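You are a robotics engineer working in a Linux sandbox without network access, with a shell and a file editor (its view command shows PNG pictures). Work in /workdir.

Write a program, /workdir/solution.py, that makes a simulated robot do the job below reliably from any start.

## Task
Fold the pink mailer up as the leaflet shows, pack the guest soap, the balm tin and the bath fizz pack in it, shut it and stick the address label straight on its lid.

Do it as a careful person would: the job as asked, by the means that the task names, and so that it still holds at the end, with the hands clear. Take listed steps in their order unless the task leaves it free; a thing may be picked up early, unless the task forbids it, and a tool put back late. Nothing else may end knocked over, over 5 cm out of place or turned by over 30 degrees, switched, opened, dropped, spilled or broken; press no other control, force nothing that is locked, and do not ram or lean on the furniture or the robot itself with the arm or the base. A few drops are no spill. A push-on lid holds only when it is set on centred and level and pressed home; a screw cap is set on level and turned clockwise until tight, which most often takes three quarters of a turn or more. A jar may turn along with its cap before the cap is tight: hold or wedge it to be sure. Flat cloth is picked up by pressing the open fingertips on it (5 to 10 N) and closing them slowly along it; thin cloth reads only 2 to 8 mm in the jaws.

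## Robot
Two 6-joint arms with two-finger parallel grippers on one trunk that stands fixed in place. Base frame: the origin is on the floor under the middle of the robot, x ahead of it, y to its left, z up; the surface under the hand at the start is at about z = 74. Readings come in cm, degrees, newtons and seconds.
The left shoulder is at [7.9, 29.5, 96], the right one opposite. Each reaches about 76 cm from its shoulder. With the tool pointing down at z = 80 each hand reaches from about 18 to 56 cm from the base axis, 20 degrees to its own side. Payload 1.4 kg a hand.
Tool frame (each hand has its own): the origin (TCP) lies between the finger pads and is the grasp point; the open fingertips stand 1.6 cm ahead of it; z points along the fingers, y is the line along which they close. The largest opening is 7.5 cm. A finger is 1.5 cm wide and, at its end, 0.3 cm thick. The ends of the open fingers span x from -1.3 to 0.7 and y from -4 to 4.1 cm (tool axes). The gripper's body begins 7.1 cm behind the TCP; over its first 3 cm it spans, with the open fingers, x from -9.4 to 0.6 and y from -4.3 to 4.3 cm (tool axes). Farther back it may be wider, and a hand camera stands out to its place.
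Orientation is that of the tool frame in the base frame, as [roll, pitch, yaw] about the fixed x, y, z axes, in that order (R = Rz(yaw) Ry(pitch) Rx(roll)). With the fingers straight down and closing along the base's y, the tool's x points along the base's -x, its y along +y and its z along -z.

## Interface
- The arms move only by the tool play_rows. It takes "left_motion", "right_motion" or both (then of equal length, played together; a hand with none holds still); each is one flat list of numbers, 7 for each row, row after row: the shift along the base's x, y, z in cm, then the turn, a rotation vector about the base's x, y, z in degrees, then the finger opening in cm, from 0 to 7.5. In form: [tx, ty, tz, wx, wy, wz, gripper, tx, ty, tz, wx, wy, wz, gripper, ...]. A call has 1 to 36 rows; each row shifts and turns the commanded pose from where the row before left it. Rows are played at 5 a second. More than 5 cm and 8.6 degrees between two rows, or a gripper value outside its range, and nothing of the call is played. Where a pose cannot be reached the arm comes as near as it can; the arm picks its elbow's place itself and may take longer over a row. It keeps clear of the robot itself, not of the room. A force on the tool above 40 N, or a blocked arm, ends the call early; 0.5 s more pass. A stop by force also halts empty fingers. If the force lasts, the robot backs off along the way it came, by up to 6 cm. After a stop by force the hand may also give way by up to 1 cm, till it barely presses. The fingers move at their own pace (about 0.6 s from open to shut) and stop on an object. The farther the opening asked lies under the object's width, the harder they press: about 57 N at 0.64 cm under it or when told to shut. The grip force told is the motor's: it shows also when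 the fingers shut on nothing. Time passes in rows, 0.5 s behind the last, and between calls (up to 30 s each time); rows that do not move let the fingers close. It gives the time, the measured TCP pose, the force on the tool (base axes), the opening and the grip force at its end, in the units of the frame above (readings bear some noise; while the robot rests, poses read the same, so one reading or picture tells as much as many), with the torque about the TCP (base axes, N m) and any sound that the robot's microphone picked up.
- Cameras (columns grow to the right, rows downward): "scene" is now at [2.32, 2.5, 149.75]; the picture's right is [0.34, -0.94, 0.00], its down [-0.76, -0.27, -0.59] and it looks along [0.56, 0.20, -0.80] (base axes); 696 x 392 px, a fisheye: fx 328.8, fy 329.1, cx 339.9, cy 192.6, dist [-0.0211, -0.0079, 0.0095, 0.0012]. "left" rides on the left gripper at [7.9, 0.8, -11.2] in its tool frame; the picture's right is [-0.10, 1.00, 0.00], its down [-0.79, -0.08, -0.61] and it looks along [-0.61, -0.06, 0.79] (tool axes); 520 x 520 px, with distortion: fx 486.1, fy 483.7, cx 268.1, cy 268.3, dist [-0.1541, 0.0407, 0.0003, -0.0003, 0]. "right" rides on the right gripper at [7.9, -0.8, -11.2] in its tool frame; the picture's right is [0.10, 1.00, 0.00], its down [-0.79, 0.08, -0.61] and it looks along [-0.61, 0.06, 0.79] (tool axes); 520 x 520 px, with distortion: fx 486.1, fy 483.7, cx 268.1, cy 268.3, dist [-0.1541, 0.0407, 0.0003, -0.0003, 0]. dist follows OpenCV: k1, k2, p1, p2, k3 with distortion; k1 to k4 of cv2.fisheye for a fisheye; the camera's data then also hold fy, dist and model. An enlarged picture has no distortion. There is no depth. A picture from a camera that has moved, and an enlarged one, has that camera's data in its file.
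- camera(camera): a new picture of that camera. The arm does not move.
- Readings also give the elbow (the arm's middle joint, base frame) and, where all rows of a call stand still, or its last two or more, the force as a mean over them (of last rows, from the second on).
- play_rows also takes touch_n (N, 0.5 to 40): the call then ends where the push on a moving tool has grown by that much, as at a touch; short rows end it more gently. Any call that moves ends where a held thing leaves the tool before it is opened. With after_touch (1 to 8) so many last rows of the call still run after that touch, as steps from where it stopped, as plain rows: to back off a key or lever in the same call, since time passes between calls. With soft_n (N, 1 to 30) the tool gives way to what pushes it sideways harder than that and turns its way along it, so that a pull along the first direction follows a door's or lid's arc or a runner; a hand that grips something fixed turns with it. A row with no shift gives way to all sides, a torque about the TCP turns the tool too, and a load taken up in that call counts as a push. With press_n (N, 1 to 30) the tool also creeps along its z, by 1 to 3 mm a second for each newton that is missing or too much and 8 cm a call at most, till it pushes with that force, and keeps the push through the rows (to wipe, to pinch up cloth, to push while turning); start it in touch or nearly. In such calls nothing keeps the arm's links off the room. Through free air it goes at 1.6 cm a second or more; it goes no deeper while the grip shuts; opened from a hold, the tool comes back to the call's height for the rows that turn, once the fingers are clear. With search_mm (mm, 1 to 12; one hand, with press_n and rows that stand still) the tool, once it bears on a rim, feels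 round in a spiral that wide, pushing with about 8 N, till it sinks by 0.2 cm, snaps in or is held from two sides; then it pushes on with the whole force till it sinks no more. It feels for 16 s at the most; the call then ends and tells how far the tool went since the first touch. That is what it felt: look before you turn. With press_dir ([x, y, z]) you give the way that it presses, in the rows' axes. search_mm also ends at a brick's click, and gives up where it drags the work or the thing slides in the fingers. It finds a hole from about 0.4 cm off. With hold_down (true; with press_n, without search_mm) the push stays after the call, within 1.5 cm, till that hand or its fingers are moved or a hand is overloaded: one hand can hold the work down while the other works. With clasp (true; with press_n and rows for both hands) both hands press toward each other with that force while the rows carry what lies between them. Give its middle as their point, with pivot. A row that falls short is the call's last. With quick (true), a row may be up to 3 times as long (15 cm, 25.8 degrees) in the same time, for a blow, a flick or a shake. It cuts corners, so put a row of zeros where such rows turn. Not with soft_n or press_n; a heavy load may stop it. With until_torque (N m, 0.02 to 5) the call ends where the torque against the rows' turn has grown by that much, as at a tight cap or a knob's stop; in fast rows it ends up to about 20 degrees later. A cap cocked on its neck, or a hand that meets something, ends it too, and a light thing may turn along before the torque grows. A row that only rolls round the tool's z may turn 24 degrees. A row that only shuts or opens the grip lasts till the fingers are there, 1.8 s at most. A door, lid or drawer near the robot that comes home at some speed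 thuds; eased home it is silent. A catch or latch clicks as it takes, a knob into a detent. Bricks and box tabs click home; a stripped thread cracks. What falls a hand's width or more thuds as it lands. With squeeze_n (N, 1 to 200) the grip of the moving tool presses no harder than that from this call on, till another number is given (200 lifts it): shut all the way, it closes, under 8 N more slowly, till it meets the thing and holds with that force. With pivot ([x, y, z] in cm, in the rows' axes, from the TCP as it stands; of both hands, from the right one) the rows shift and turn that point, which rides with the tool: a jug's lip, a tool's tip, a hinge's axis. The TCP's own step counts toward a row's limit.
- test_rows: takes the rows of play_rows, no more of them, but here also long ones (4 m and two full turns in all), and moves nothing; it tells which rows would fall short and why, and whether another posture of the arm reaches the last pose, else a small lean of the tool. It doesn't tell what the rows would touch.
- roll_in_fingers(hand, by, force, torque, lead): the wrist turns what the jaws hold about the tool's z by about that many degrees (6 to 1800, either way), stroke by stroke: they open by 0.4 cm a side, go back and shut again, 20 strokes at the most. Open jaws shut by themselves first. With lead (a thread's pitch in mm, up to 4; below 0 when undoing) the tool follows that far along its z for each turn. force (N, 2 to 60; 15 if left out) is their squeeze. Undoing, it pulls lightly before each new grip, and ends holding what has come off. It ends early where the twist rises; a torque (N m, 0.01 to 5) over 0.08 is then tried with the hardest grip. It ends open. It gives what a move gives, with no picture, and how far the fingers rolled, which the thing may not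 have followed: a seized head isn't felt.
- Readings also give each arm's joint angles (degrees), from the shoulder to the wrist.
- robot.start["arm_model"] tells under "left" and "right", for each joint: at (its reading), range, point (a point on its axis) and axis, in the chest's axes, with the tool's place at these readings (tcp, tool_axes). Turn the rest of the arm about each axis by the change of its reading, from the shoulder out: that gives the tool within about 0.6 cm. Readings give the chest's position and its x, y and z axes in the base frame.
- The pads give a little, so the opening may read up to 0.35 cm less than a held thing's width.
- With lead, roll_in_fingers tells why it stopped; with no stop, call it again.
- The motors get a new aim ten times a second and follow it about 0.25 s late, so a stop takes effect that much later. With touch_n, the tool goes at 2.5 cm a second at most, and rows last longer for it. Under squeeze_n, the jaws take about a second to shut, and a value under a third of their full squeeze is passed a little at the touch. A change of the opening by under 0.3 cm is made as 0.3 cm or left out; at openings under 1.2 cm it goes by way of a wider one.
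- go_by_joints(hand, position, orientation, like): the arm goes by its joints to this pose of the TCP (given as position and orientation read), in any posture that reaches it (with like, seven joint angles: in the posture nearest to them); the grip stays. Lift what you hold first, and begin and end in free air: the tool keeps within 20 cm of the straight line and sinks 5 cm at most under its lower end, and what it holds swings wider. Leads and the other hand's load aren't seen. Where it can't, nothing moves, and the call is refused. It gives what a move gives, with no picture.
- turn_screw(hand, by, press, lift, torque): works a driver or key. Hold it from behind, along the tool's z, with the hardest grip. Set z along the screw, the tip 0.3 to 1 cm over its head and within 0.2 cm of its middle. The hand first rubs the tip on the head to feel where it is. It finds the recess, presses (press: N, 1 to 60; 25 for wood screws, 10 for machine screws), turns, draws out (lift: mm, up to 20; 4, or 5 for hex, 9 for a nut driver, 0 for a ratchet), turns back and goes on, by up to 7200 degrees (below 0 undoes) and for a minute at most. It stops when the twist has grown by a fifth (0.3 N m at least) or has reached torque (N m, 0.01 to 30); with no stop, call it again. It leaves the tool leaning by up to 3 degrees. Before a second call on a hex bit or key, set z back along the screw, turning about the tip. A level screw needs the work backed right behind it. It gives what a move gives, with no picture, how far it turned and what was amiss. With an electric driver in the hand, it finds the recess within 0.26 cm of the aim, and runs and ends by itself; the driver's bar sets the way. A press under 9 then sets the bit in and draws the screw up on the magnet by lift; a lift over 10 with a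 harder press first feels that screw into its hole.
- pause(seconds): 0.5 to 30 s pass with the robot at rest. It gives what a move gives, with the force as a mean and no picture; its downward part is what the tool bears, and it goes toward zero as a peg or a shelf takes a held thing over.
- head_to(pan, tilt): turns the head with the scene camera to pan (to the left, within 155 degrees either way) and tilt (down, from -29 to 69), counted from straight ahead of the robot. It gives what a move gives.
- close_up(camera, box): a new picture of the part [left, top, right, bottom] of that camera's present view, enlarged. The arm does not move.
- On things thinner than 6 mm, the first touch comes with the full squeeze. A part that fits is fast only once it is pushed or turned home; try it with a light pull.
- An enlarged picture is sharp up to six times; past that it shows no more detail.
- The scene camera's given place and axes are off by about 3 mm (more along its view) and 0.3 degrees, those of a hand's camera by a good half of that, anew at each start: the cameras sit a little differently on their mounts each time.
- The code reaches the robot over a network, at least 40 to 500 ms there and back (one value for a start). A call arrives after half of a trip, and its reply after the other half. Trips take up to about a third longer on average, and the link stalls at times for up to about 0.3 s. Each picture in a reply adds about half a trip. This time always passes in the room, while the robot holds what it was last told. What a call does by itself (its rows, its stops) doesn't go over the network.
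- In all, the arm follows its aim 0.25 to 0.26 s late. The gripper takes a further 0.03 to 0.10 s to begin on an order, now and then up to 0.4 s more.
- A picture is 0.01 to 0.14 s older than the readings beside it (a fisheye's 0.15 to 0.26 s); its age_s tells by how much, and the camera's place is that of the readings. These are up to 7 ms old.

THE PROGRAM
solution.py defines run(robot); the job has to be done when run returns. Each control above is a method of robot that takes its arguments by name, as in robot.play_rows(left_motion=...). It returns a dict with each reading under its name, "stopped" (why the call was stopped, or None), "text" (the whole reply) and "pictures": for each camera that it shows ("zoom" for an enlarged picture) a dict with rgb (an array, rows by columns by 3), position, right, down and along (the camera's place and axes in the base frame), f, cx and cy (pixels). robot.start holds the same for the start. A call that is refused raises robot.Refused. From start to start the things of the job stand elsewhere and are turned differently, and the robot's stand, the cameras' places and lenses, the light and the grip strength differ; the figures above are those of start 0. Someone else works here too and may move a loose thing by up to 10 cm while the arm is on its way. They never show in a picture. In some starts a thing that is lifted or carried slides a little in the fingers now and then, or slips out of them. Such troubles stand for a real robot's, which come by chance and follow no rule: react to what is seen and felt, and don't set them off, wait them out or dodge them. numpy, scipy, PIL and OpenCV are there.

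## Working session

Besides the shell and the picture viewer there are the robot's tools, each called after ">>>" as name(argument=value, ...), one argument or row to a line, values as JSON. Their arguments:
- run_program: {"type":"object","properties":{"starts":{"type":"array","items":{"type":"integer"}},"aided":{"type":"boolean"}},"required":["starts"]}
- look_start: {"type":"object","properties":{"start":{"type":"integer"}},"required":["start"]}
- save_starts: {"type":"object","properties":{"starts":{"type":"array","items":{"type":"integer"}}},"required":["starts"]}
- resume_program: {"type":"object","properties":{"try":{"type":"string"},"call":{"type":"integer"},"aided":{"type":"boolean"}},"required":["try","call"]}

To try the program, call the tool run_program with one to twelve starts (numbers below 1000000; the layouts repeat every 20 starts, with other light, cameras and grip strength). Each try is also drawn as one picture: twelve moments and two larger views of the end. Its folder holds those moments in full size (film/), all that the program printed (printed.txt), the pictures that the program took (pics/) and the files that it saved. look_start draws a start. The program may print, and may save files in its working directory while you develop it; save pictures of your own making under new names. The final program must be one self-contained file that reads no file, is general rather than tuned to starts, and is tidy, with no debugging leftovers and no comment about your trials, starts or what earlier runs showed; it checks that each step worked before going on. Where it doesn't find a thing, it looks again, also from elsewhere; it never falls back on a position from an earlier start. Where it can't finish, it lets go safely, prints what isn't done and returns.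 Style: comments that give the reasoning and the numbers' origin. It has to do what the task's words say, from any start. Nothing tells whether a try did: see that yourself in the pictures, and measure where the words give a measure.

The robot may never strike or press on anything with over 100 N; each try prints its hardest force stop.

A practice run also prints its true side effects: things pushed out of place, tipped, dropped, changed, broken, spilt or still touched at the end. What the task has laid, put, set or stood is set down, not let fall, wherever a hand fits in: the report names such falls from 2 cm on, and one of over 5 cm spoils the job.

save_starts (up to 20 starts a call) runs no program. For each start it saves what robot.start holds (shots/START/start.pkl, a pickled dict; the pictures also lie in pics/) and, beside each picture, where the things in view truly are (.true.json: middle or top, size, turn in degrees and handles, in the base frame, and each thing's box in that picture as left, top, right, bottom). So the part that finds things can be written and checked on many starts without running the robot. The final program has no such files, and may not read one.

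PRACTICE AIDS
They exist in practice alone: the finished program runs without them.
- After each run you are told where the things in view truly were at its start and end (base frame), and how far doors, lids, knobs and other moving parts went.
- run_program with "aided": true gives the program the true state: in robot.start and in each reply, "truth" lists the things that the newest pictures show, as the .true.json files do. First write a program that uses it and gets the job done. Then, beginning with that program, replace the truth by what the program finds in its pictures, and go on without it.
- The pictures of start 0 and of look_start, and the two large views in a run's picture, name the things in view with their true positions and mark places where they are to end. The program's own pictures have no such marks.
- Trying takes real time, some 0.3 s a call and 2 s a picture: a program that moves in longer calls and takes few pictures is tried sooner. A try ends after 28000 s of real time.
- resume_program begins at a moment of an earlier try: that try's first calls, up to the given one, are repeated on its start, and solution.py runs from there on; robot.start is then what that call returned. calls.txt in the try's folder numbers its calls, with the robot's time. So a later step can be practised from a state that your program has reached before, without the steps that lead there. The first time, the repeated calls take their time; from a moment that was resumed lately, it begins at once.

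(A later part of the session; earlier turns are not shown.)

```bash
cd /workdir && ./P 114_start30 305 334 2>&1 | cut -c1-200; echo; ./P 114_start32 265 335 2>&1 | cut -c1-200
```

```text
305 l[-0.3 -1.8 8.6] e[-0.1 -0. -0.3] f[-0.2 -0.1 1. ] w5.2/0 box[-0.3 -0. 0.1] -0/0 soap[ 3.5 -2.1 1.4]/0 fizz[1.5 3.9 1.5]/0 tin[-0.9 -1.6 1.3]/0
306 l[-16.7 50. 22.5] e[ 0.1 -0. 0.1] f[-0.6 0.4 -1.8] w5.2/0 box[-0.3 -0. 0.1] -0/0 soap[ 3.5 -2.1 1.4]/0 fizz[1.5 3.9 1.5]/0 tin[-0.9 -1.6 1.3]/0
307 @ 352 box[-0.5 0. 0.1] -0/0 soap[ 3.5 -2.1 1.4]/0 fizz[1.5 3.9 1.5]/0 tin[-0.9 -1.6 1.3]/0
309 r[-1.6 -8.7 8.5] e[-0.7 -0.2 -0.6] f[0.8 0.1 1.4] w3.4/0 box[-0.5 0. 0.1] -0/0 soap[ 3.5 -2.1 1.4]/0 fizz[1.5 3.9 1.5]/0 tin[-0.9 -1.6 1.3]/0
310 @ 355 box[-0.5 0. 0.1] -2/0 soap[ 3.5 -2.1 1.4]/0 fizz[1.5 3.9 1.5]/0 tin[-0.9 -1.6 1.3]/0
311 r[-1.5 -8.6 2.6] e[-0.3 -0.2 -0.5] f[ 1. 0.1 -0.8] w3.4/0 box[-0.5 0. 0.1] -2/0 soap[ 3.5 -2.1 1.4]/0 fizz[1.5 3.9 1.5]/0 tin[-0.9 -1.6 1.3]/0
312 r[-1.4 -8.6 2.7] e[-0.2 -0.1 -0.4] f[ 0.3 0. -0. ] w0.9/51 box[-0.5 0. 0.1] -2/0 soap[ 3.5 -2.1 1.4]/0 fizz[1.5 3.9 1.5]/0 tin[-0.9 -1.6 1.3]/0
313 r[-2.2 -8.7 3.7] e[-0.5 -0.2 -0.7] f[ 0.3 -0. -11.5] w0.9/51
314 @ 359 box[-0.5 -0. 0.1] -1/0 soap[ 3.5 -2.1 1.4]/0 fizz[1.5 3.9 1.5]/0 tin[-0.9 -1.6 1.3]/0
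315 l[ 8. 15.4 11.4] e[-0.2 0.4 -0.2] f[ 1.1 -1.5 -0.9] w4.0/0 box[-0.5 -0. 0.1] -1/0 soap[ 3.5 -2.1 1.4]/0 fizz[1.5 3.9 1.5]/0 tin[-0.9 -1.6 1.3]/0
316 l[ 3.9 8. 12. ] e[ 0.3 -0.2 0.4] f[-2. -1.8 2.1] w3.0/1 box[-0.1 -0.3 0.2] -3/0 Lw=76 soap[ 3.5 -2.2 1.4]/0 fizz[1.6 3.9 1.6]/0 tin[-0.9 -1.6 1.4]/0
317 l[ 3.9 7.6 12. ] e[ 0.3 -0.1 0.4] f[-2.9 -2.2 2.8] w3.0/1 box[-0.1 -0.3 0.2] -3/0 Lw=80 soap[ 3.5 -2.2 1.4]/0 fizz[1.6 3.9 1.6]/0 tin[-0.9 -1.6 1.4]/0
318 l[ 4.3 7.1 12.2] e[0.5 0.4 0.5] f[-3.8 -2.6 3. ] w3.0/2 box[-0.1 -0.3 0.3] -3/1 Lw=89 Lid=-6 soap[ 3.5 -2.2 1.5]/1 fizz[1.6 3.9 1.7]/1 tin[-0.9 -1.6 1.4]/1
319 l[ 4.3 7. 12.2] e[0.5 0.3 0.5] f[-3.5 -2.5 2.8] w3.0/2 box[-0.1 -0.3 0.3] -3/1 Lw=91 soap[ 3.6 -2.2 1.5]/1 fizz[1.6 3.9 1.7]/1 tin[-0.9 -1.6 1.4]/1
320 l[ 2.3 13.1 11.7] e[0.2 0.1 0.1] f[-0. -0.5 -0.5] w6.0/0 box[-0.1 -0.3 0.1] -3/0 Lw=50 soap[ 3.6 -2.2 1.4]/0 fizz[1.6 3.9 1.5]/0 tin[-0.9 -1.6 1.3]/0
   SEE 321 [ 0.1  0.1 -0.5] left wing:50>61
321 @ 367 box[-0.5 -0. 0.1] 0/0
322 l[ 4.3 10.2 11.8] e[0.2 0.3 0.2] f[-0. -1. -0.4] w6.0/0
323 l[ 3.7 9.2 12. ] e[0.3 0.1 0.3] f[-0.6 -2.1 -1. ] w5.4/0 box[-0.5 -0. 0.1] 0/0 Lw=59 Lid=3
324 l[ 4.1 8.3 12.2] e[1.2 0.6 0.5] f[-1.2 -4.9 -2. ] w5.1/0 box[-0.5 -0. 0.3] 0/1 Lw=65 Lid=6
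325 l[ 4.2 8.2 12.2] e[1.3 0.6 0.6] f[-1.1 -5.8 -2.2] w5.1/0
326 l[ 4.2 8.2 12.3] e[1.3 0.6 0.7] f[-0.9 -6.3 -2.2] w5.1/0 box[-0.5 -0. 0.3] 0/1
327 l[ 4.3 8.1 12.3] e[1.3 0.5 0.7] f[-0.9 -6.6 -2.1] w5.1/0
328 l[ 4.4 7.7 12.6] e[1.3 0.4 0.9] f[-0.4 -6.9 -2.8] w4.8/0 box[-0.5 -0. 0.3] 0/1 Lw=51
329 l[ 5.4 4.2 13.1] e[ 0.7 -1.3 1.4] f[-0.9 -0.6 1.5] w2.9/0 box[-0.5 -0. 0.2] 0/0
330 l[ 5.6 4.3 12.9] e[ 0.8 -1.2 1.2] f[-1.1 0.8 0.6] w2.9/0 box[-0.5 -0. 0.1] 0/0
331 l[ 5.1 4.2 11.7] e[1.2 0.7 0. ] f[-0.8 -2.5 -1.7] w2.9/0 box[-0.5 -0. 0.1] 0/0 Lid=10
332 l[ 0.9 12. 11.8] e[0.3 0.1 0.2] f[ 0.1 -0.6 -0.2] w7.5/0 box[-0.9 0.1 0.1] 3/0 B=91 Lw=48
   SEE 334 [-2.1 -0.9 27.3] left wing:48>86
334 @ 380 box[2.1 0. 0.1] -28/0

265 l[-15.8 49.9 22.8] e[-0. -0.3 0.4] f[-0.3 0.4 -1.4] w5.2/0 box[0.2 0. 0.1] 2/0 soap[ 3.5 -2.2 1.4]/0 fizz[1. 3.8 1.5]/0 tin[-0.8 -2.2 1.3]/0
266 @ 309 box[-0.2 0.2 0.1] -0/0 soap[ 3.5 -2.2 1.4]/0 fizz[1. 3.8 1.5]/0 tin[-0.8 -2.2 1.3]/0
268 r[-1.8 -8.7 8.3] e[-0.9 -0.2 -0.8] f[-1.1 -0.5 3.3] w3.4/0 box[-0.2 0.2 0.1] -0/0 soap[ 3.5 -2.2 1.4]/0 fizz[1. 3.8 1.5]/0 tin[-0.8 -2.2 1.3]/0
269 @ 312 box[-0.2 0.2 0.1] -0/0 soap[ 3.5 -2.2 1.4]/0 fizz[1. 3.8 1.5]/0 tin[-0.8 -2.2 1.3]/0
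270 r[-1.4 -8.8 2.9] e[-0.4 -0.3 -0.2] f[-2.6 -0.4 3.9] w3.4/0
271 r[-1.2 -8.7 2.9] e[-0.3 -0.2 -0.2] f[-2.3 -0.3 2.8] w0.9/54 box[-0.2 0.3 0.2] -0/0 soap[ 3.5 -2.2 1.4]/0 fizz[1. 3.8 1.6]/0 tin[-0.8 -2.2 1.4]/0
272 r[-2.2 -8.6 3.9] e[-0.7 -0.1 -0.5] f[ 0.1 -0.2 -11.5] w0.9/54 box[-0.2 0.3 0.2] -0/0 soap[ 3.5 -2.2 1.4]/0 fizz[1. 3.8 1.5]/0 tin[-0.8 -2.2 1.4]/0
273 @ 316 box[-0.2 0.1 0.2] -0/0 soap[ 3.5 -2.2 1.4]/0 fizz[1. 3.8 1.5]/0 tin[-0.8 -2.2 1.4]/0
274 l[ 7.7 14.9 11.4] e[-0.1 -0.1 -0.3] f[-1.6 2.1 3.7] w4.0/0 box[-0.2 0.1 0.2] -0/0 soap[ 3.5 -2.3 1.4]/0 fizz[1. 3.8 1.5]/0 tin[-0.9 -2.2 1.4]/0
275 l[ 3.5 7.6 11.8] e[ 0.2 -0.6 0.2] f[ 2.3 -2.8 -2.2] w3.0/1 box[-0. -0.1 0.2] -1/1 Lw=79 soap[ 3.5 -2.3 1.5]/1 fizz[1. 3.8 1.6]/1 tin[-0.9 -2.2 1.4]/1
276 l[ 3.6 7.4 12. ] e[ 0.4 -0.3 0.3] f[ 1. -3.4 -1.1] w3.0/2 box[-0. -0.2 0.3] -1/1 Lw=81 soap[ 3.5 -2.2 1.5]/1 fizz[1.1 3.8 1.7]/1 tin[-0.8 -2.1 1.5]/1
277 l[ 4. 7. 12.] e[0.6 0.4 0.4] f[ 0.8 -4. -1.9] w3.0/3 box[ 0.1 -0.2 0.3] -1/1 Lw=88 Lid=-4 soap[ 3.4 -2.2 1.5]/1 fizz[1. 3.8 1.7]/1 tin[-0.9 -2.1 1.5]/1
278 l[ 4.1 7. 12. ] e[0.6 0.3 0.4] f[ 0.9 -4. -2. ] w3.0/2 box[ 0.1 -0.2 0.3] -1/1 soap[ 3.4 -2.2 1.5]/1 fizz[1. 3.8 1.8]/1 tin[-0.9 -2.2 1.5]/1
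279 l[ 2. 12.9 11.7] e[ 0.3 -0.2 0.1] f[-1.3 2.2 2. ] w6.0/0 box[ 0.1 -0.2 0.2] -1/0 Lw=49 soap[ 3.4 -2.2 1.4]/0 fizz[1. 3.8 1.5]/0 tin[-0.9 -2.2 1.4]/0
   SEE 280 [ 0.   0.1 -1.6] left wing:49>58
280 @ 324 box[-0.1 0. 0.2] 1/0
281 l[ 3.9 9.9 11.8] e[ 0.2 -0.1 0.2] f[-0.2 0.5 0.9] w6.0/0 box[-0.2 0. 0.2] 1/0
282 l[ 3.4 9.2 11.7] e[0.3 0. 0.1] f[-1.3 -0.8 0.6] w5.3/0 box[-0.2 0. 0.2] 1/0 Lw=61 Lid=4
283 l[ 4. 8. 11.9] e[1.4 0.2 0.2] f[-2. -2.7 0.2] w5.0/0 box[-0.2 0. 0.3] 1/1 Lw=50 Lid=8
284 l[ 5. 7.5 11.5] e[ 1.3 1.1 -0.2] f[-0.8 -6.3 -0.6] w3.8/0 box[-0.1 -0.1 0.5] 0/2
285 l[ 5.4 4.2 12.8] e[ 0.9 -1.3 1.2] f[-1.2 0.3 2. ] w2.8/0 box[-0.1 -0.1 0.3] 1/1 Lid=7
286 l[ 4.9 4. 11.8] e[1.3 0.4 0.2] f[-1. -1.6 -0.9] w2.8/0 box[-0.2 -0.2 0.2] 1/0 Lid=10
287 l[ 0.4 12. 11.2] e[ 0.1 0.1 -0.4] f[-0.1 0. 0.9] w7.5/0 box[-0.6 0. 0.1] 4/0 Lw=47 Lt=83
   SEE 288 [-2.5 -0.2 -0.6]
288 @ 332 box[2.4 0.1 0.1] 0/0
289 l[ 1.7 13. 11.6] e[-0.1 -0.1 -0.1] f[0.1 0.8 1.4] w6.0/0 box[2.4 0.1 0.1] 0/0 B=91
290 l[ 3.9 10. 11.6] e[ 0.2 -0. -0.1] f[-0.5 0.7 0.7] w6.0/0 box[2.4 0.1 0.1] -1/0
291 l[ 2.8 8.6 11.8] e[-0.3 -0.5 0.1] f[-0.1 0.7 1. ] w5.4/0 box[2.4 0.1 0.1] -1/0 Lid=4
292 l[ 3.2 6.3 12.3] e[ 0.3 -0.8 0.7] f[-0.3 1.3 1.1] w4.8/0
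293 l[ 4.4 4.7 12.2] e[-0. -0.8 0.6] f[-0.1 1.4 0.8] w2.8/0 box[2.4 0.1 0.1] -1/0 Lid=7
294 l[ 4.1 3.5 11.9] e[ 0.5 -0. 0.2] f[-0.6 0.1 0.2] w2.8/0
295 l[ 0.4 11.7 11.5] e[ 0.1 -0.2 -0.1] f[0. 1.5 1.8] w7.5/0 box[2.4 0.1 0.1] -1/0
   SEE 296 [-2.4 -0.  -0.6]
296 @ 341 box[ 2.3 -0. 0.1] 0/0
297 l[ 1.6 12.8 11.5] e[-0.1 -0.3 -0.2] f[-0.6 2.8 2.8] w6.0/0 box[ 2.3 -0. 0.1] 0/0
298 l[ 3.8 9.8 11.6] e[ 0. -0.2 -0. ] f[-0.7 1.9 1.7] w6.0/0 box[ 2.3 -0. 0.1] 0/0
299 l[ 2.6 8.5 11.8] e[-0.5 -0.6 0.1] f[-0.3 1.7 1.5] w5.4/0 box[ 2.3 -0. 0.1] 0/0 Lid=4
300 l[ 3.3 6.1 12.3] e[ 0.3 -0.9 0.6] f[-0.5 2. 1.5] w4.5/0
301 l[ 4.5 4.8 12.1] e[-0. -0.7 0.5] f[-0.1 1.4 1.4] w2.8/0 box[ 2.3 -0. 0.1] 0/0
302 l[ 4. 3.6 11.9] e[ 0.5 -0. 0.2] f[-0.3 -0.2 0.3] w2.8/0 box[ 2.3 -0. 0.1] 0/0 Lid=7
303 l[ 0.3 11.4 11.6] e[ 0. -0.5 -0. ] f[-0.3 3.5 2.8] w7.5/0 box[ 2.3 -0. 0.1] 0/0
   SEE 304 [-2.8 -0.1 -2.6]
304 @ 349 box[2.7 0.1 0.1] 2/0
305 l[ 1.1 12.7 11.4] e[-0.6 -0.4 -0.2] f[-0.4 3.6 3.6] w6.0/0
306 l[ 3.9 9.9 11.6] e[ 0.2 -0.1 -0.1] f[-0.4 0.7 0.6] w6.0/0 box[2.7 0.1 0.1] 2/0
307 l[ 2.7 8.7 11.7] e[-0.3 -0.4 0.1] f[-0.4 0.7 0.9] w5.4/0 box[2.7 0.1 0.1] 2/0 Lid=4
308 l[ 3.2 6.4 12.2] e[ 0.4 -0.7 0.6] f[-0.4 0.4 0.2] w4.7/0 box[2.7 0.1 0.1] 2/0
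309 l[ 4.5 4.8 12.3] e[ 0.1 -0.8 0.7] f[0.2 0.7 0.9] w2.9/0 box[2.7 0.1 0.1] 2/0 Lid=6
310 l[ 4.7 4.8 12.1] e[ 0.2 -0.7 0.4] f[-0.2 1.2 0.8] w2.9/0
311 l[ 4.2 3.7 11.4] e[ 0.6 0.1 -0.2] f[-0.7 -0.4 0. ] w2.9/0 box[2.7 0.1 0.1] 2/0 Lid=8
312 l[ 0.3 11.7 11.4] e[-0. -0.1 -0.2] f[-0.3 1.9 2.1] w7.5/0 box[2.7 0.1 0.1] 2/0
   SEE 313 [-2.9 -0.1  5.4] left wing:45>99
313 @ 359 box[ 2.8 -0.2 0.1] -6/0
314 r[ 0.6 -8.7 9.3] e[0.1 0.1 0.7] f[ 0.8 0.2 -0.8] w4.0/0 box[ 2.8 -0.2 0.1] -6/0
315 l[-3.8 48. 22.5] e[ 0.2 -0.4 0.1] f[-0.2 2.1 5. ] w7.5/0 r[-21.1 -38.5 22.6] e[-0.2 0.2 0.2] f[ 0.2 -0. 1. ] w4.0/0 box[ 2.8 -0.2 0.1] -6/0
   SEE 316 [-2.9 -0.4  5.4]
316 @ 362 box[2.8 0. 0.1] -6/0
317 l[-1.9 5.2 8. ] e[-0.5 0.5 -0.7] f[ 0.9 -0.6 0.6] w3.4/0 box[2.8 0. 0.1] -6/0 Li=96 Lid=6
   SEE 318 [-2.9 -0.4  5.4] left wing:45>99
318 @ 364 box[2.8 0. 0.1] -6/0
319 l[-0.6 4. 4. ] e[ 0.8 -0.7 1.3] f[ 2.2 -2.4 -6.5] w3.4/0 box[2.8 0. 0.1] -6/0
320 l[-0.6 4.1 3.9] e[ 0.8 -0.6 1.2] f[ 2.5 -2.6 -7.2] w0.9/54 box[ 3.3 -0.6 0.2] -1/0
   !! 321 ["left hand out of reach, approached as far as the arm can: row 3 (row 3: the arm would meet the robot's body; short by 2.1 cm and 4.0 degrees)"]
321 l[-1. 7.9 5.3] e[ 0.5 -0.5 0.9] f[ 2.7 -1.9 -18.5] w0.9/54 box[ 3.4 -0.5 0.2] -1/0
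324 r[-20.9 -38.7 22.1] e[ 0. -0.2 -0.3] f[0.3 0.3 0.5] w4.0/0
325 l[ 0.1 7.5 10.8] e[ 0.2 -0.4 0.5] f[ 0.2 -0.1 -0.8] w2.9/0 box[ 3.4 -0.5 0.1] -1/0
326 l[-5.1 52.4 22.5] e[0.2 0.2 0.1] f[-0.2 -0.4 -1.2] w2.9/0 box[ 3.4 -0.5 0.1] -1/0
   SEE 327 [-2.3 -0.6  8.9] right wing:0>16
327 @ 374 box[2.3 0. 0.1] -9/0
328 l[-1.3 9. 8.7] e[-0.4 0.5 -0.4] f[-0. 0. 1.8] w3.5/0 box[2.3 0. 0.1] -9/0
   SEE 329 [-2.3 -0.7  8.9] left wing:45>99
329 @ 376 box[2.3 0.1 0.1] -9/0
330 l[-0.3 7.9 4.2] e[ 0.6 -0.6 1.1] f[-0.4 -0.2 -1.8] w3.5/1 box[ 2.3 -0. 0.1] -8/0
331 l[-0.2 8.1 4.1] e[ 0.7 -0.5 1. ] f[-0.6 -0.2 -2.1] w0.9/54 box[ 3.2 -0.3 0.2] 1/0 F=88
332 l[-1.1 8.2 5. ] e[ 0.4 -0.3 0.6] f[ 0.1 -0.8 -14.3] w0.9/55
   SEE 333 [-1.9 -0.8  7.4] left wing:45>99
333 @ 380 box[ 2.1 -0. 0.2] -8/0
334 l[6.8 9.7 5. ] e[0.3 0.1 0.6] f[ -0. -1.3 -13. ] w0.9/54 box[7.1 0.1 0.2] -24/0
   SEE 335 [-1.5 -0.3  4.7] left wing:45>99
335 @ 382 box[1.4 0.3 0.1] -5/0
```

```bash
cd /workdir && cat dev/c_see.py dev/b_model.py
```

```text
def pinkness(rgb):
    return (rgb[..., 0] + rgb[..., 2] - 2 * rgb[..., 1]) / (rgb.sum(-1) + 30)


def flat_mask(scale, size, turn=0.0):
    """The flat blank seen from above: rows run along x, columns along y, the base's middle in the centre."""
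    mask = np.zeros((size, size), np.uint8)
    for panel in PANELS.values():
        pts = np.array(panel[3]) @ rot(Z, turn)[:2, :2].T
        cv2.fillPoly(mask, [np.round(16 * (pts[:, ::-1] * scale + size // 2)).astype(np.int32)], 1, shift=4)
    return mask


def flat_outline():
    scale, size = 40, 2400
    mask = flat_mask(scale, size)
    c = max(cv2.findContours(mask, cv2.RETR_EXTERNAL, cv2.CHAIN_APPROX_NONE)[0], key=len)[:, 0, ::-1].astype(float)
    t = np.roll(c, -5, 0) - np.roll(c, 5, 0)
    n = (np.c_[t[:, 1], -t[:, 0]] / (np.linalg.norm(t, axis=1)[:, None] + 1e-9))[::12]
    c = c[::12]
    free = mask[tuple((c + 0.6 * scale * n).astype(int).T)] == 0
    return np.c_[(c[free] - size // 2) / scale, np.full(free.sum(), CARD)], np.c_[n[free], np.zeros(free.sum())]


OUTLINE, OUTWARD = flat_outline()


def nudge(x):
    return pose(from_rotvec(x[3:6]), x[:3])


def level(x, y, z, yaw):
    return pose(rot(Z, yaw), (x, y, z))


def apart(A, B):
    """How far two places differ: cm of shift, with three degrees of turn counted as one."""
    return np.linalg.norm(between(A, B) / (1, 1, 1, 3, 3, 3))


def within(frame, place, length, width):
    return bool((abs(apply(inv(frame), place[:3, 3])[:2]) < (length, width)).all())


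def yaw_of(T):
    return np.degrees(np.arctan2(T[1, 0], T[0, 0]))


def search_blank(view, table):
    scale, size = 2, 121
    x, y = np.meshgrid(np.arange(-20, 100, 1 / scale), np.arange(-70, 70, 1 / scale), indexing="ij")
    rgb = cv2.GaussianBlur(view.from_above(x, y, table), (0, 0), 0.8)
    p = pinkness(rgb)
    lit = rgb.mean(-1) > 90
    wood = np.percentile(p[lit & (x > 20) & (x < 65) & (abs(y) < 45)], 35)
    seen = ((p > wood + 0.05) & lit).astype(np.float32) - ((p < wood + 0.03) & lit)
    best = (-1,)
    for yaw in range(-180, 180, 3):
        mask = flat_mask(scale, size, yaw)
        template = 1.5 * mask.astype(np.float32) - 0.5 * cv2.dilate(mask, np.ones((9, 9))).astype(np.float32)
        _, score, _, (col, row) = cv2.minMaxLoc(cv2.matchTemplate(seen, template, cv2.TM_CCORR))
        at = row + size // 2, col + size // 2
        best = max(best, (score / abs(template).sum(), x[at], y[at], table, yaw))
    return level(*best[1:]) if best[0] > 0.35 else None


class Sighting:
    """The flat blank's outline matched in one picture; blank is its pose in the camera's frame."""

    def __init__(self, view, blank, reaches):
        self.view, self.blank = view, blank
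        rgb = view.rgb
        pink = cv2.GaussianBlur(rgb[..., 0] + rgb[..., 2] - 2 * rgb[..., 1], (0, 0), 1.2)
        box = np.ones((9, 9))
        dark = (rgb.mean(-1) < 0.5 * np.percentile(rgb.mean(-1), 80)).astype(np.uint8)
        hidden = cv2.dilate(cv2.morphologyEx(dark, cv2.MORPH_OPEN, box), box).astype(np.float32)
        x = np.zeros(6)
        for reach in reaches:
            p, along, out = (view.pixels(apply(self.blank, OUTLINE + 0.05 * d)) for d in (0, np.cross(Z, OUTWARD), OUTWARD))
            n = (along - p)[:, ::-1] * (-1, 1)
            n *= (np.sign(((out - p) * n).sum(1)) / (np.linalg.norm(n, axis=1) + 1e-9))[:, None]
            steps = np.linspace(-reach, reach, max(41, 2 * reach + 1))
            line = p[:, None] + steps[:, None] * n[:, None]
            if reach > 5:
                edge = -np.gradient(view.sample(line, pink), steps, axis=1)
            else:
                slope = np.gradient(view.sample(line), steps, axis=1)
                edge = np.linalg.norm(slope, axis=-1) * (slope[..., 2] < 0)
            clear = view.inside(line, 4) & (view.sample(line, hidden) < 0.1)
            edge *= clear
            k = edge.argmax(1)
            visible = clear[:, len(steps) // 2]
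            ok = (edge.max(1) > 3) & view.inside(p) & (k > 0) & (k < len(steps) - 1)
            self.points, self.normals, self.found = OUTLINE[ok], n[ok], line[ok, k[ok]]
            fit = least_squares(lambda x: np.r_[self.misfit(blank @ nudge(x)), x / (2, 2, 2, 4, 4, 4)], x, loss="cauchy", f_scale=reach / 6)
            x, self.blank = fit.x, blank @ nudge(fit.x)
        hits = (abs(self.misfit(self.blank)) < 1.5).sum()
        self.good = hits > 70 and hits > 0.7 * visible.sum()
        self.information = fit.jac.T @ fit.jac
        around = view.pixels(apply(self.blank, OUTLINE + 1.5 * OUTWARD))
        self.wood = np.median(view.sample(around[None])[0, ok], axis=0) if ok.any() else None

    def misfit(self, blank):
        return ((self.view.pixels(apply(blank, self.points)) - self.found) * self.normals).sum(1)


def cut_edges(name):
    """The sides of a panel that are no creases, as strips of the card's thickness, and the ways they face."""
    corners = np.array([(u, v, 0) for u, v in PANELS[name][3]], float)
    creases = [((*pivot, 0), axis) for other, (parent, pivot, axis, _) in PANELS.items() if parent and name in (other, parent)]
    strips, facing = [], []
    for a, b in zip(corners, np.roll(corners, -1, 0)):
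        if not any(abs(np.cross(np.array([a, b]) - pivot, axis)).max() < 0.25 for pivot, axis in creases):
            out = unit(np.cross(b - a, Z))
            strips.append(np.array([a, b, b, a]) + np.outer((1, 1, -1, -1), CARD / 2 * Z))
            facing.append(out * np.sign(out @ (a - corners.mean(0))))
    return corners, np.reshape(strips, (-1, 4, 3)), np.reshape(facing, (-1, 3))


SHAPES = {name: cut_edges(name) for name in PANELS}


def fill(image, px, value):
    cv2.fillPoly(image, [np.round(16 * np.clip(px, -1e4, 1e4)).astype(np.int32)], value, shift=4)


def shadow(view, bodies):
    """The pixels that convex bodies cover."""
    mask = np.zeros(view.rgb.shape[:2], np.uint8)
    for body in bodies:
        fill(mask, cv2.convexHull(view.project(body).astype(np.float32)), 1)
    return mask


def climb(score, x, steps, rounds=4):
    """The nearest summit of a score, sought along one number after the other with ever shorter steps."""
    x, best = np.array(x, float), score(x)
    for scale in 0.5 ** np.arange(rounds):
        before = -np.inf
        while best > before:
            before = best
            for step in scale * np.r_[np.diag(steps), -np.diag(steps)]:
                while (trial := score(x + step)) > best:
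                    x, best = x + step, trial
    return x, best


class Likeness:
    """How well a drawing of the mailer matches a picture. Its faces are pink; its cut edges show the flutes as a fine, hard pattern."""

    def __init__(self, view, wood, hiding):
        self.view = view.halved()
        grey, square = np.log(cv2.GaussianBlur(view.rgb[..., 1], (0, 0), 0.7) + 15), np.ones((7, 7))
        rough = cv2.morphologyEx(grey, cv2.MORPH_CLOSE, square) - cv2.morphologyEx(grey, cv2.MORPH_OPEN, square)
        free = 1 - cv2.dilate(shadow(self.view, hiding), square)
        pink = np.clip((pinkness(self.view.rgb) - pinkness(wood) - 0.05) / 0.03, -1, 1).astype(np.float32)
        closed = cv2.morphologyEx(pink, cv2.MORPH_CLOSE, square[:5, :5])
        self.face = pink * free
        self.edge = cv2.GaussianBlur(np.clip(halved(rough) / 0.2 - 0.4, 0, 3) + closed - pink - 1, (0, 0), 0.7) * free

    def drawing(self, box, angles):
        """1 on faces and 2 on cut edges; the higher panels cover the lower."""
        image = np.zeros(self.face.shape, np.uint8)
        poses, seen = panel_poses(angles), inv(self.view.T) @ box
        for name in sorted(PANELS, key=lambda name: apply(poses[name], SHAPES[name][0])[:, 2].mean()):
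            (corners, strips, facing), T = SHAPES[name], seen @ poses[name]
            fill(image, self.view.pixels(apply(T, corners)), 1)
            for strip in self.view.pixels(apply(T, strips[facing @ unit(inv(T)[:3, 3]) > 0.55])):
                fill(image, strip, 2)
        return image

    def score(self, box, angles):
        image = self.drawing(box, angles)
        return self.face[image == 1].sum() + self.edge[image == 2].sum()

    def share(self, box, angles):
        seen = self.face[self.drawing(box, angles) == 1]
        return (seen > 0).sum() / max(1, np.count_nonzero(seen))

    def placed(self, box, angles):
        """The best match anywhere in the picture; one that lies far from the expected place must be clearly better."""
        found = [box]
        for turn in range(-40, 41, 8):
            turned = box @ pose(rot(Z, turn))
            overlap = cv2.matchTemplate(np.pad(self.face, 90), (self.drawing(turned, angles) > 0).astype(np.float32), cv2.TM_CCORR)
            turned[:3, 3] = self.view.on_level(self.view.project(box[:3, 3]) + cv2.minMaxLoc(overlap)[3] - 90, box[2, 3])
            found.append(turned)
        return max(found, key=lambda place: self.score(place, angles) - 150 * min(8, apart(place, box)))

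    def fit(self, box, angles, loose):
        """The mailer's place and the angles of the loose panels."""
        def state(x):
            return box @ level(x[0], x[1], 0, x[2]), angles | dict(zip(loose, x[3:]))

        def score(x):
            return self.score(*state(x)) - 0.5 * abs(x[3:] - expected).sum()

        expected = np.array([angles[name] for name in loose])
        box, x = self.placed(box, angles), np.r_[0., 0, 0, expected]
        for _ in range(2):
            for k, name in enumerate(loose, 3):
                x = max([x] + [np.r_[x[:k], angle, x[k + 1:]] for angle in range(-60 * ("front ear" in name), 121, 2)], key=score)
            x, _ = climb(score, x, [0.4, 0.4, 2] + [4] * len(loose))
        return state(x)


LABEL, TIN = "address label", "balm tin"
GIFTS = {"guest soap": (4.0, 6.2, 2.2), "bath fizz pack": (7.8, 3.8, 2.4), TIN: (4.7, 4.7, 2.1)}
BODIES = {name: block((-a / 2, a / 2), (-b / 2, b / 2), (0, c)) for name, (a, b, c) in (GIFTS | {LABEL: (9, 6, 0)}).items()}
BODIES[TIN] = drum((0, 0, 0), (0, 0, 2.1), 2.35, 24)
COLOURED = BODIES | {TIN: drum((0, 0, 1.2), (0, 0, 2.1), 2.35, 24)}
FEEDER = block((-1.8, 9.7), (-6, 6), (-7.5, 0))
BOARD = block((-11.5, 11.5), (-6, 6), (0, 0.8))


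def colours(rgb, wood):
    """Masks of the colours that matter. Red and blue are taken against green, and all against the table's wood, which cancels the light's cast."""
    ratio = np.log((cv2.GaussianBlur(rgb, (0, 0), 1) + 8) / (wood + 8))
    red, blue, light = ratio[..., 0] - ratio[..., 1], ratio[..., 2] - ratio[..., 1], ratio.mean(-1)
    grey = (blue - red > 0.11) & (blue > 0.04) & (blue < 0.33) & (abs(red + 0.09) < 0.11)
    paper = light > np.maximum(-0.25, cv2.dilate(light, np.ones((len(light) // 4,) * 2)) - 0.3)
    return {"guest soap": (blue > 0.29) & (red > 0.03),
            "bath fizz pack": (red < -0.25) & (blue < 0.25) & (light > -1.6),
            TIN: (blue < -0.27) & (red < 0.2),
            LABEL: grey & paper,
            "dark": (blue > 0) & (light < -0.4) | grey & ~paper,
            "clutter": (grey | (blue < -0.25)) & (light > -0.6) | (blue > 0.33) & (red < 0)}


def candidates(view, wood, name, z):
    """Middles of the patches, seen from above at height z, that have a thing's colour and about its size; the likeliest first."""
    x, y = np.meshgrid(np.arange(15, 75, 0.25), np.arange(-65, 65, 0.25), indexing="ij")
    masks = colours(view.from_above(x, y, z), wood)
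    mask = masks[name].astype(np.uint8)
    mask = cv2.morphologyEx(cv2.morphologyEx(mask, cv2.MORPH_OPEN, np.ones((3, 3))), cv2.MORPH_CLOSE, np.ones((15, 15)))
    _, _, stats, middles = cv2.connectedComponentsWithStats(mask)
    misfit = abs(np.log(stats[:, cv2.CC_STAT_AREA] / 16 / np.ptp(BODIES[name][:, :2], axis=0).prod()))
    if name == LABEL:
        misfit += 1 - 3 * cv2.blur(masks["dark"].astype(np.float32), (60, 60))[tuple(middles[:, ::-1].astype(int).T)].clip(0, 0.4)
    return [level(15 + middles[k, 1] / 4, -65 + middles[k, 0] / 4, z, 0) for k in np.argsort(misfit)[:6] if misfit[k] < 1.1]


def match_thing(view, wood, name, guess, turns=(0,), near=False, hiding=()):
    """The place near guess where a thing's outline covers most of its colour, and that colour's share in it, less what spills over.
    White is part of the wrappers, so it counts a little for them. Only a near camera can also tell the distance."""
    masks, free = colours(view.rgb, wood), shadow(view, hiding) == 0
    worth = np.select([masks[name], masks[LABEL]], [1, 0.3], -1).astype(np.float32)
    worth = cv2.morphologyEx(worth, cv2.MORPH_CLOSE, np.ones((9, 9))) * free
    body, ray = COLOURED[name], unit((guess - view.T)[:3, 3])
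    across = unit(np.cross(ray, Z))
    axes = np.c_[across, np.cross(across, ray), ray] if near else guess[:3, :3] * (1, 1, 0)

    def place(x):
        return pose(p=axes @ x[:3]) @ guess @ pose(rot(Z, x[3]))

    def cover(body, x):
        return shadow(view, [apply(place(x), body)]) > 0

    def matt(x):
        """From near by, the tin's top mirrors the lamp or the dark hand: where it has no colour, it is left out."""
        return cover(body, x) > (cover(body[24:], x) & ~masks[name] if name == TIN and near else False)

    def score(x):
        return worth[matt(x)].sum() - 30 * abs(x[:2]).sum() - 700 * x[2] ** 2

    x = max((climb(score, np.r_[0., 0, 0, turn], (0.5, 0.5, 0.5, 8), 5) for turn in turns), key=lambda found: found[1])[0]
    if name == LABEL and len(turns) > 1:
        x = max(x, x + (0, 0, 0, 180), key=lambda x: masks["dark"][cover(FEEDER, x)].sum())
    spill = masks[name][cover(body * (1.4, 1.4, 1), x) > cover(body, x)].sum()
    return place(x), (masks[name][matt(x) & free].sum() - 1.5 * spill) / ((matt(x) & free).sum() + 100)


CARD = 0.26


def _mirrored(half):
    return half + [(u, -v) for u, v in reversed(half)]


def _panels():
    notch = [(-11.05 + 1.1 * np.cos(a), 1.1 * np.sin(a)) for a in np.radians([90, 65, 40, 15])]
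    ear = [(5.95, 8.48), (5.95, 13.45), (6.3, 13.8), (9.2, 13.8), (10.6, 11.4), (10.8, 8.48)]
    P = {
        "base": (None, (0, 0), None, _mirrored([(5.65, 8.83), (-5.65, 8.83)])),
        "front": ("base", (-5.65, 0), Y, _mirrored([(-5.65, 8.6), (-11.05, 8.6)] + notch)),
        "back": ("base", (5.65, 0), -Y, _mirrored([(5.65, 8.6), (11.0, 8.6)])),
        "lid": ("back", (10.96, 0), -Y, _mirrored([(10.96, 7.83), (22.1, 7.83)])),
        "tuck": ("lid", (21.96, 0), -Y, _mirrored([(21.96, 7.35), (24.9, 7.35), (25.9, 7.05), (26.65, 6.3), (26.95, 5.3)])),
    }
    for hand, s in SIDE.items():
        def side(points, su=1):
            return [(su * u, s * v) for u, v in points]
        P[hand + " outer"] = ("base", (0, s * 8.83), s * X, side([(5.78, 8.83), (5.78, 14.24), (-5.78, 14.24), (-5.78, 8.83)]))
        P[hand + " top"] = (hand + " outer", (0, s * 14.12), s * X, side([(5.38, 14.12), (5.38, 14.82), (-5.38, 14.82), (-5.38, 14.12)]))
        P[hand + " inner"] = (hand + " top", (0, s * 14.82), s * X, side([(5.38, 14.82), (5.15, 20.02), (-5.15, 20.02), (-5.38, 14.82)]))
        P[hand + " front ear"] = ("front", (0, s * 8.48), s * X, side(ear, -1))
        P[hand + " back ear"] = ("back", (0, s * 8.48), s * X, side(ear))
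        P[hand + " wing"] = ("lid", (0, s * 7.7), s * X, side(
            [(11.25, 7.7), (11.45, 8.7), (12.3, 9.85), (13.9, 11.1), (16.0, 12.2), (19.95, 12.2), (21.45, 7.7)]))
    return P


PANELS = _panels()


def panel_poses(angles):
    out = {}
    for name, (parent, pivot, axis, _) in PANELS.items():
        out[name] = pose(p=(0, 0, CARD / 2)) if parent is None else out[parent] @ about((*pivot, 0), axis, angles.get(name, 0))
    return out


def halved(image):
    return cv2.resize(image, None, fx=0.5, fy=0.5, interpolation=cv2.INTER_AREA)


class View:
    def __init__(self, pic):
        self.rgb = np.asarray(pic["rgb"], np.float32)
        axes = np.c_[pic["right"], pic["down"], pic["along"]]
        self.T = pose(Rot.from_matrix(axes).as_matrix(), pic["position"])
        self.f, self.c = np.array([pic["f"], pic.get("fy", pic["f"])]), np.array([pic["cx"], pic["cy"]])
        self.model, self.k = pic.get("model"), pic.get("dist")

    def pixels(self, cam):
        """Pixels of points given in the camera's own frame."""
        xy = cam[..., :2] / np.maximum(cam[..., 2:], 1e-3)
        r2 = (xy ** 2).sum(-1, keepdims=True) + 1e-12
        if self.model == "fisheye":
            t = np.arctan(np.sqrt(r2))
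            xy = xy * t * np.polyval([*self.k[3::-1], 1], t * t) / np.sqrt(r2)
        elif self.model:
            r2 = np.minimum(r2, 1.5)
            xy = xy * (1 + self.k[0] * r2 + self.k[1] * r2 ** 2 + self.k[4] * r2 ** 3)
        return xy * self.f + self.c

    def project(self, pts):
        return self.pixels(apply(inv(self.T), pts))

    def on_level(self, px, z):
        """Where the ray through a pixel of an enlarged picture, which has no distortion, meets the height z."""
        ray = self.T[:3, :3] @ np.r_[(px - self.c) / self.f, 1]
        return self.T[:3, 3] + ray * (z - self.T[2, 3]) / ray[2]

    def from_above(self, x, y, z, image=None):
        return self.sample(self.project(np.stack([x, y, np.full_like(x, z)], -1)), image)

    def halved(self):
        view = copy.copy(self)
        view.rgb, view.f, view.c = halved(self.rgb), self.f / 2, self.c / 2 - 0.25
        return view

    def inside(self, px, margin=2):
        h, w = self.rgb.shape[:2]
        return (px[..., 0] >= margin) & (px[..., 0] < w - 1 - margin) & (px[..., 1] >= margin) & (px[..., 1] < h - 1 - margin)

    def sample(self, px, image=None):
        px = np.asarray(px, np.float32)
        return cv2.remap(self.rgb if image is None else image, px[..., 0], px[..., 1], cv2.INTER_LINEAR)
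```

```bash
cd /workdir && cat data.py /tmp/lk.py /tmp/relook.py; python3 /tmp/lk.py 3 520 114_start30:321,334,338 114_start32:280,288,316
```

```text
"""offline data: exec(open('data.py').read())"""
import sys,glob
_argv=sys.argv; sys.argv=['x']; exec(open('/workdir/dry.py').read().split("if __name__")[0]); sys.argv=_argv
from PIL import Image, ImageDraw
def load_view(f):
    d=json.load(open(f[:-4]+'.json')); d['rgb']=np.array(Image.open(f).convert('RGB')); return View(d)
def pname(n): return n[12:].replace(' wall','').replace('lid wing','wing').replace(' flap','')
def looks(run):
    """(picture, job with arms, true box, true angles, fresh angle names) for each look of a run"""
    d=f'/workdir/runs/{run}'
    j=Dry(R0); j.load(sorted(glob.glob(d+'/ck_*.pkl'),key=os.path.getmtime)[-1])
    arms=[]
    with open(d+'/arms.pkl','rb') as f:
        try:
            while 1: arms.append(pickle.load(f))
        except EOFError: pass
    tr={n:t for n,p,t in map(json.loads,open(d+'/truths.jsonl'))}
    LONG={v:pname('pink mailer '+k) for k,v in SHORT.items()}
    for l in open(d+'/log.txt'):
        m=re.match(r'(\d+) @\S* (\d+) ',l)
        if not m: continue
        n=int(m[1]); t={x['name']:x for x in tr.get(n) or []}
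        a=[x for x in arms if x[0]<n]
        if 'pink mailer' not in t or not a: continue
        for h in HANDS: j.arm[h].__dict__.update(a[-1][1][h])
        ang=dict.fromkeys(PANELS,0.)
        for k,v in re.findall(r'(tuck flap|\w+)[=~](-?\d+)',l): ang[LONG.get(k,'tuck')]=float(v)
        fresh=[pname(k) for k,x in t.items() if 'now' in x]
        ang|={pname(k):x['now'] for k,x in t.items() if 'now' in x}
        v=load_view(glob.glob(f'{d}/pics/{m[2]}_zoom.png')[0]); v.T=v.T@j.scene_mount
        b=t['pink mailer']; j.truth=t
        yield m[2],v,j,level(*b['centre'][:2],j.table,b['yaw']+90),ang,fresh
def sheet(ims,cols,w,out='/workdir/pics/m.png'):
    ims=[Image.fromarray(np.clip(i,0,255).astype(np.uint8)).convert('RGB') for i in ims]
    h=int(w*ims[0].size[1]/ims[0].size[0]); o=Image.new('RGB',(cols*w,-(-len(ims)//cols)*h))
    for k,i in enumerate(ims): o.paste(i.resize((w,h),Image.LANCZOS),(k%cols*w,k//cols*h))
    o.save(out)
def at_call(run,n,ck=None):
    """job (arms as at call n) and the view taken by call n, and its truth"""
    d=f'/workdir/runs/{run}'; j=Dry(R0)
    cks=[(pickle.load(open(f,'rb'))['ncall'],f) for f in glob.glob(d+'/ck_*.pkl')]; j.load(max(c for c in cks if c[0]<=n)[1])
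    with open(d+'/arms.pkl','rb') as f:
        try:
            while (x:=pickle.load(f))[0]<n:
                for h in HANDS: j.arm[h].__dict__.update(x[1][h])
                j.box=x[2]
        except EOFError: pass
    _,p,t=[x for x in map(json.loads,open(d+'/truths.jsonl')) if x[0]==n][0]
    v=load_view(f'{d}/pics/{p}'); cam=p[4:-4]
    if cam in HANDS: a=j.arm[cam]; v.T=a.now@inv(a.read)@v.T@a.mount
    else: v.T=v.T@j.scene_mount
    return j,v,{x['name']:x for x in t or []}
def outline(im,v,pts,c=(255,0,0)):
    cv2.polylines(im,[cv2.convexHull(v.project(pts).astype(np.float32)).astype(np.int32)],True,c,1); return im
def arms(run):
    out={}
    with open(f'/workdir/runs/{run}/arms.pkl','rb') as f:
        try:
            while 1: x=pickle.load(f); out[x[0]]=x
        except EOFError: pass
    return out

def seen(pattern,kind=None):
    """records of perception calls"""
    for f in sorted(glob.glob(f'/workdir/runs/{pattern}/seen.pkl')):
        with open(f,'rb') as h:
            while 1:
                try: d=pickle.load(h)
                except EOFError: break
                if kind and d['kind']!=kind: continue
                v=View.__new__(View); v.__dict__.update(d['view']); v.rgb=cv2.imdecode(d['jpg'],1)[...,::-1].astype(np.float32)
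                d['view']=v; d['run']=f.split('/')[-2]
                m=d['truth'].get('pink mailer')
                if m: d['tbox']=level(*m['centre'][:2],d['table'],m['yaw']+90); d['tang']=dict.fromkeys(PANELS,0.)|{pname(k):x['now'] for k,x in d['truth'].items() if 'now' in x}
                yield __import__('types').SimpleNamespace(**d)
exec(open('/workdir/data.py').read())
ims=[]
for a in sys.argv[3:]:
    run,ns=a.split(':'); ns=[int(n) for n in ns.split(',')]
    ims+=[d.view.rgb for d in seen(run) if d.n in ns]
sheet(ims,int(sys.argv[1]),int(sys.argv[2]))
exec(open('/workdir/data.py').read())
import time
for a in sys.argv[1:]:
  run,ns=a.split(':'); ns=[int(n) for n in ns.split(',')]
  for d in seen(run,'look'):
    if d.n in ns:
        t=time.time(); L=Likeness(d.view,d.wood,d.hiding+TRUNK[:1]); lid=d.stage in('lid','label','wings')
        fits=[L.fit(d.box,d.angles|g,('lid','tuck')*lid) for g in (LID_STATES if lid else [{}])]
        print(run,d.n,round(d.tang['lid']),round(d.tang['tuck']),[(int(L.score(*f)),between(d.tbox,f[0])[[0,1,5]].round(1).tolist(),round(f[1]['lid']),round(f[1]['tuck'])) for f in fits],round(time.time()-t,1))
```

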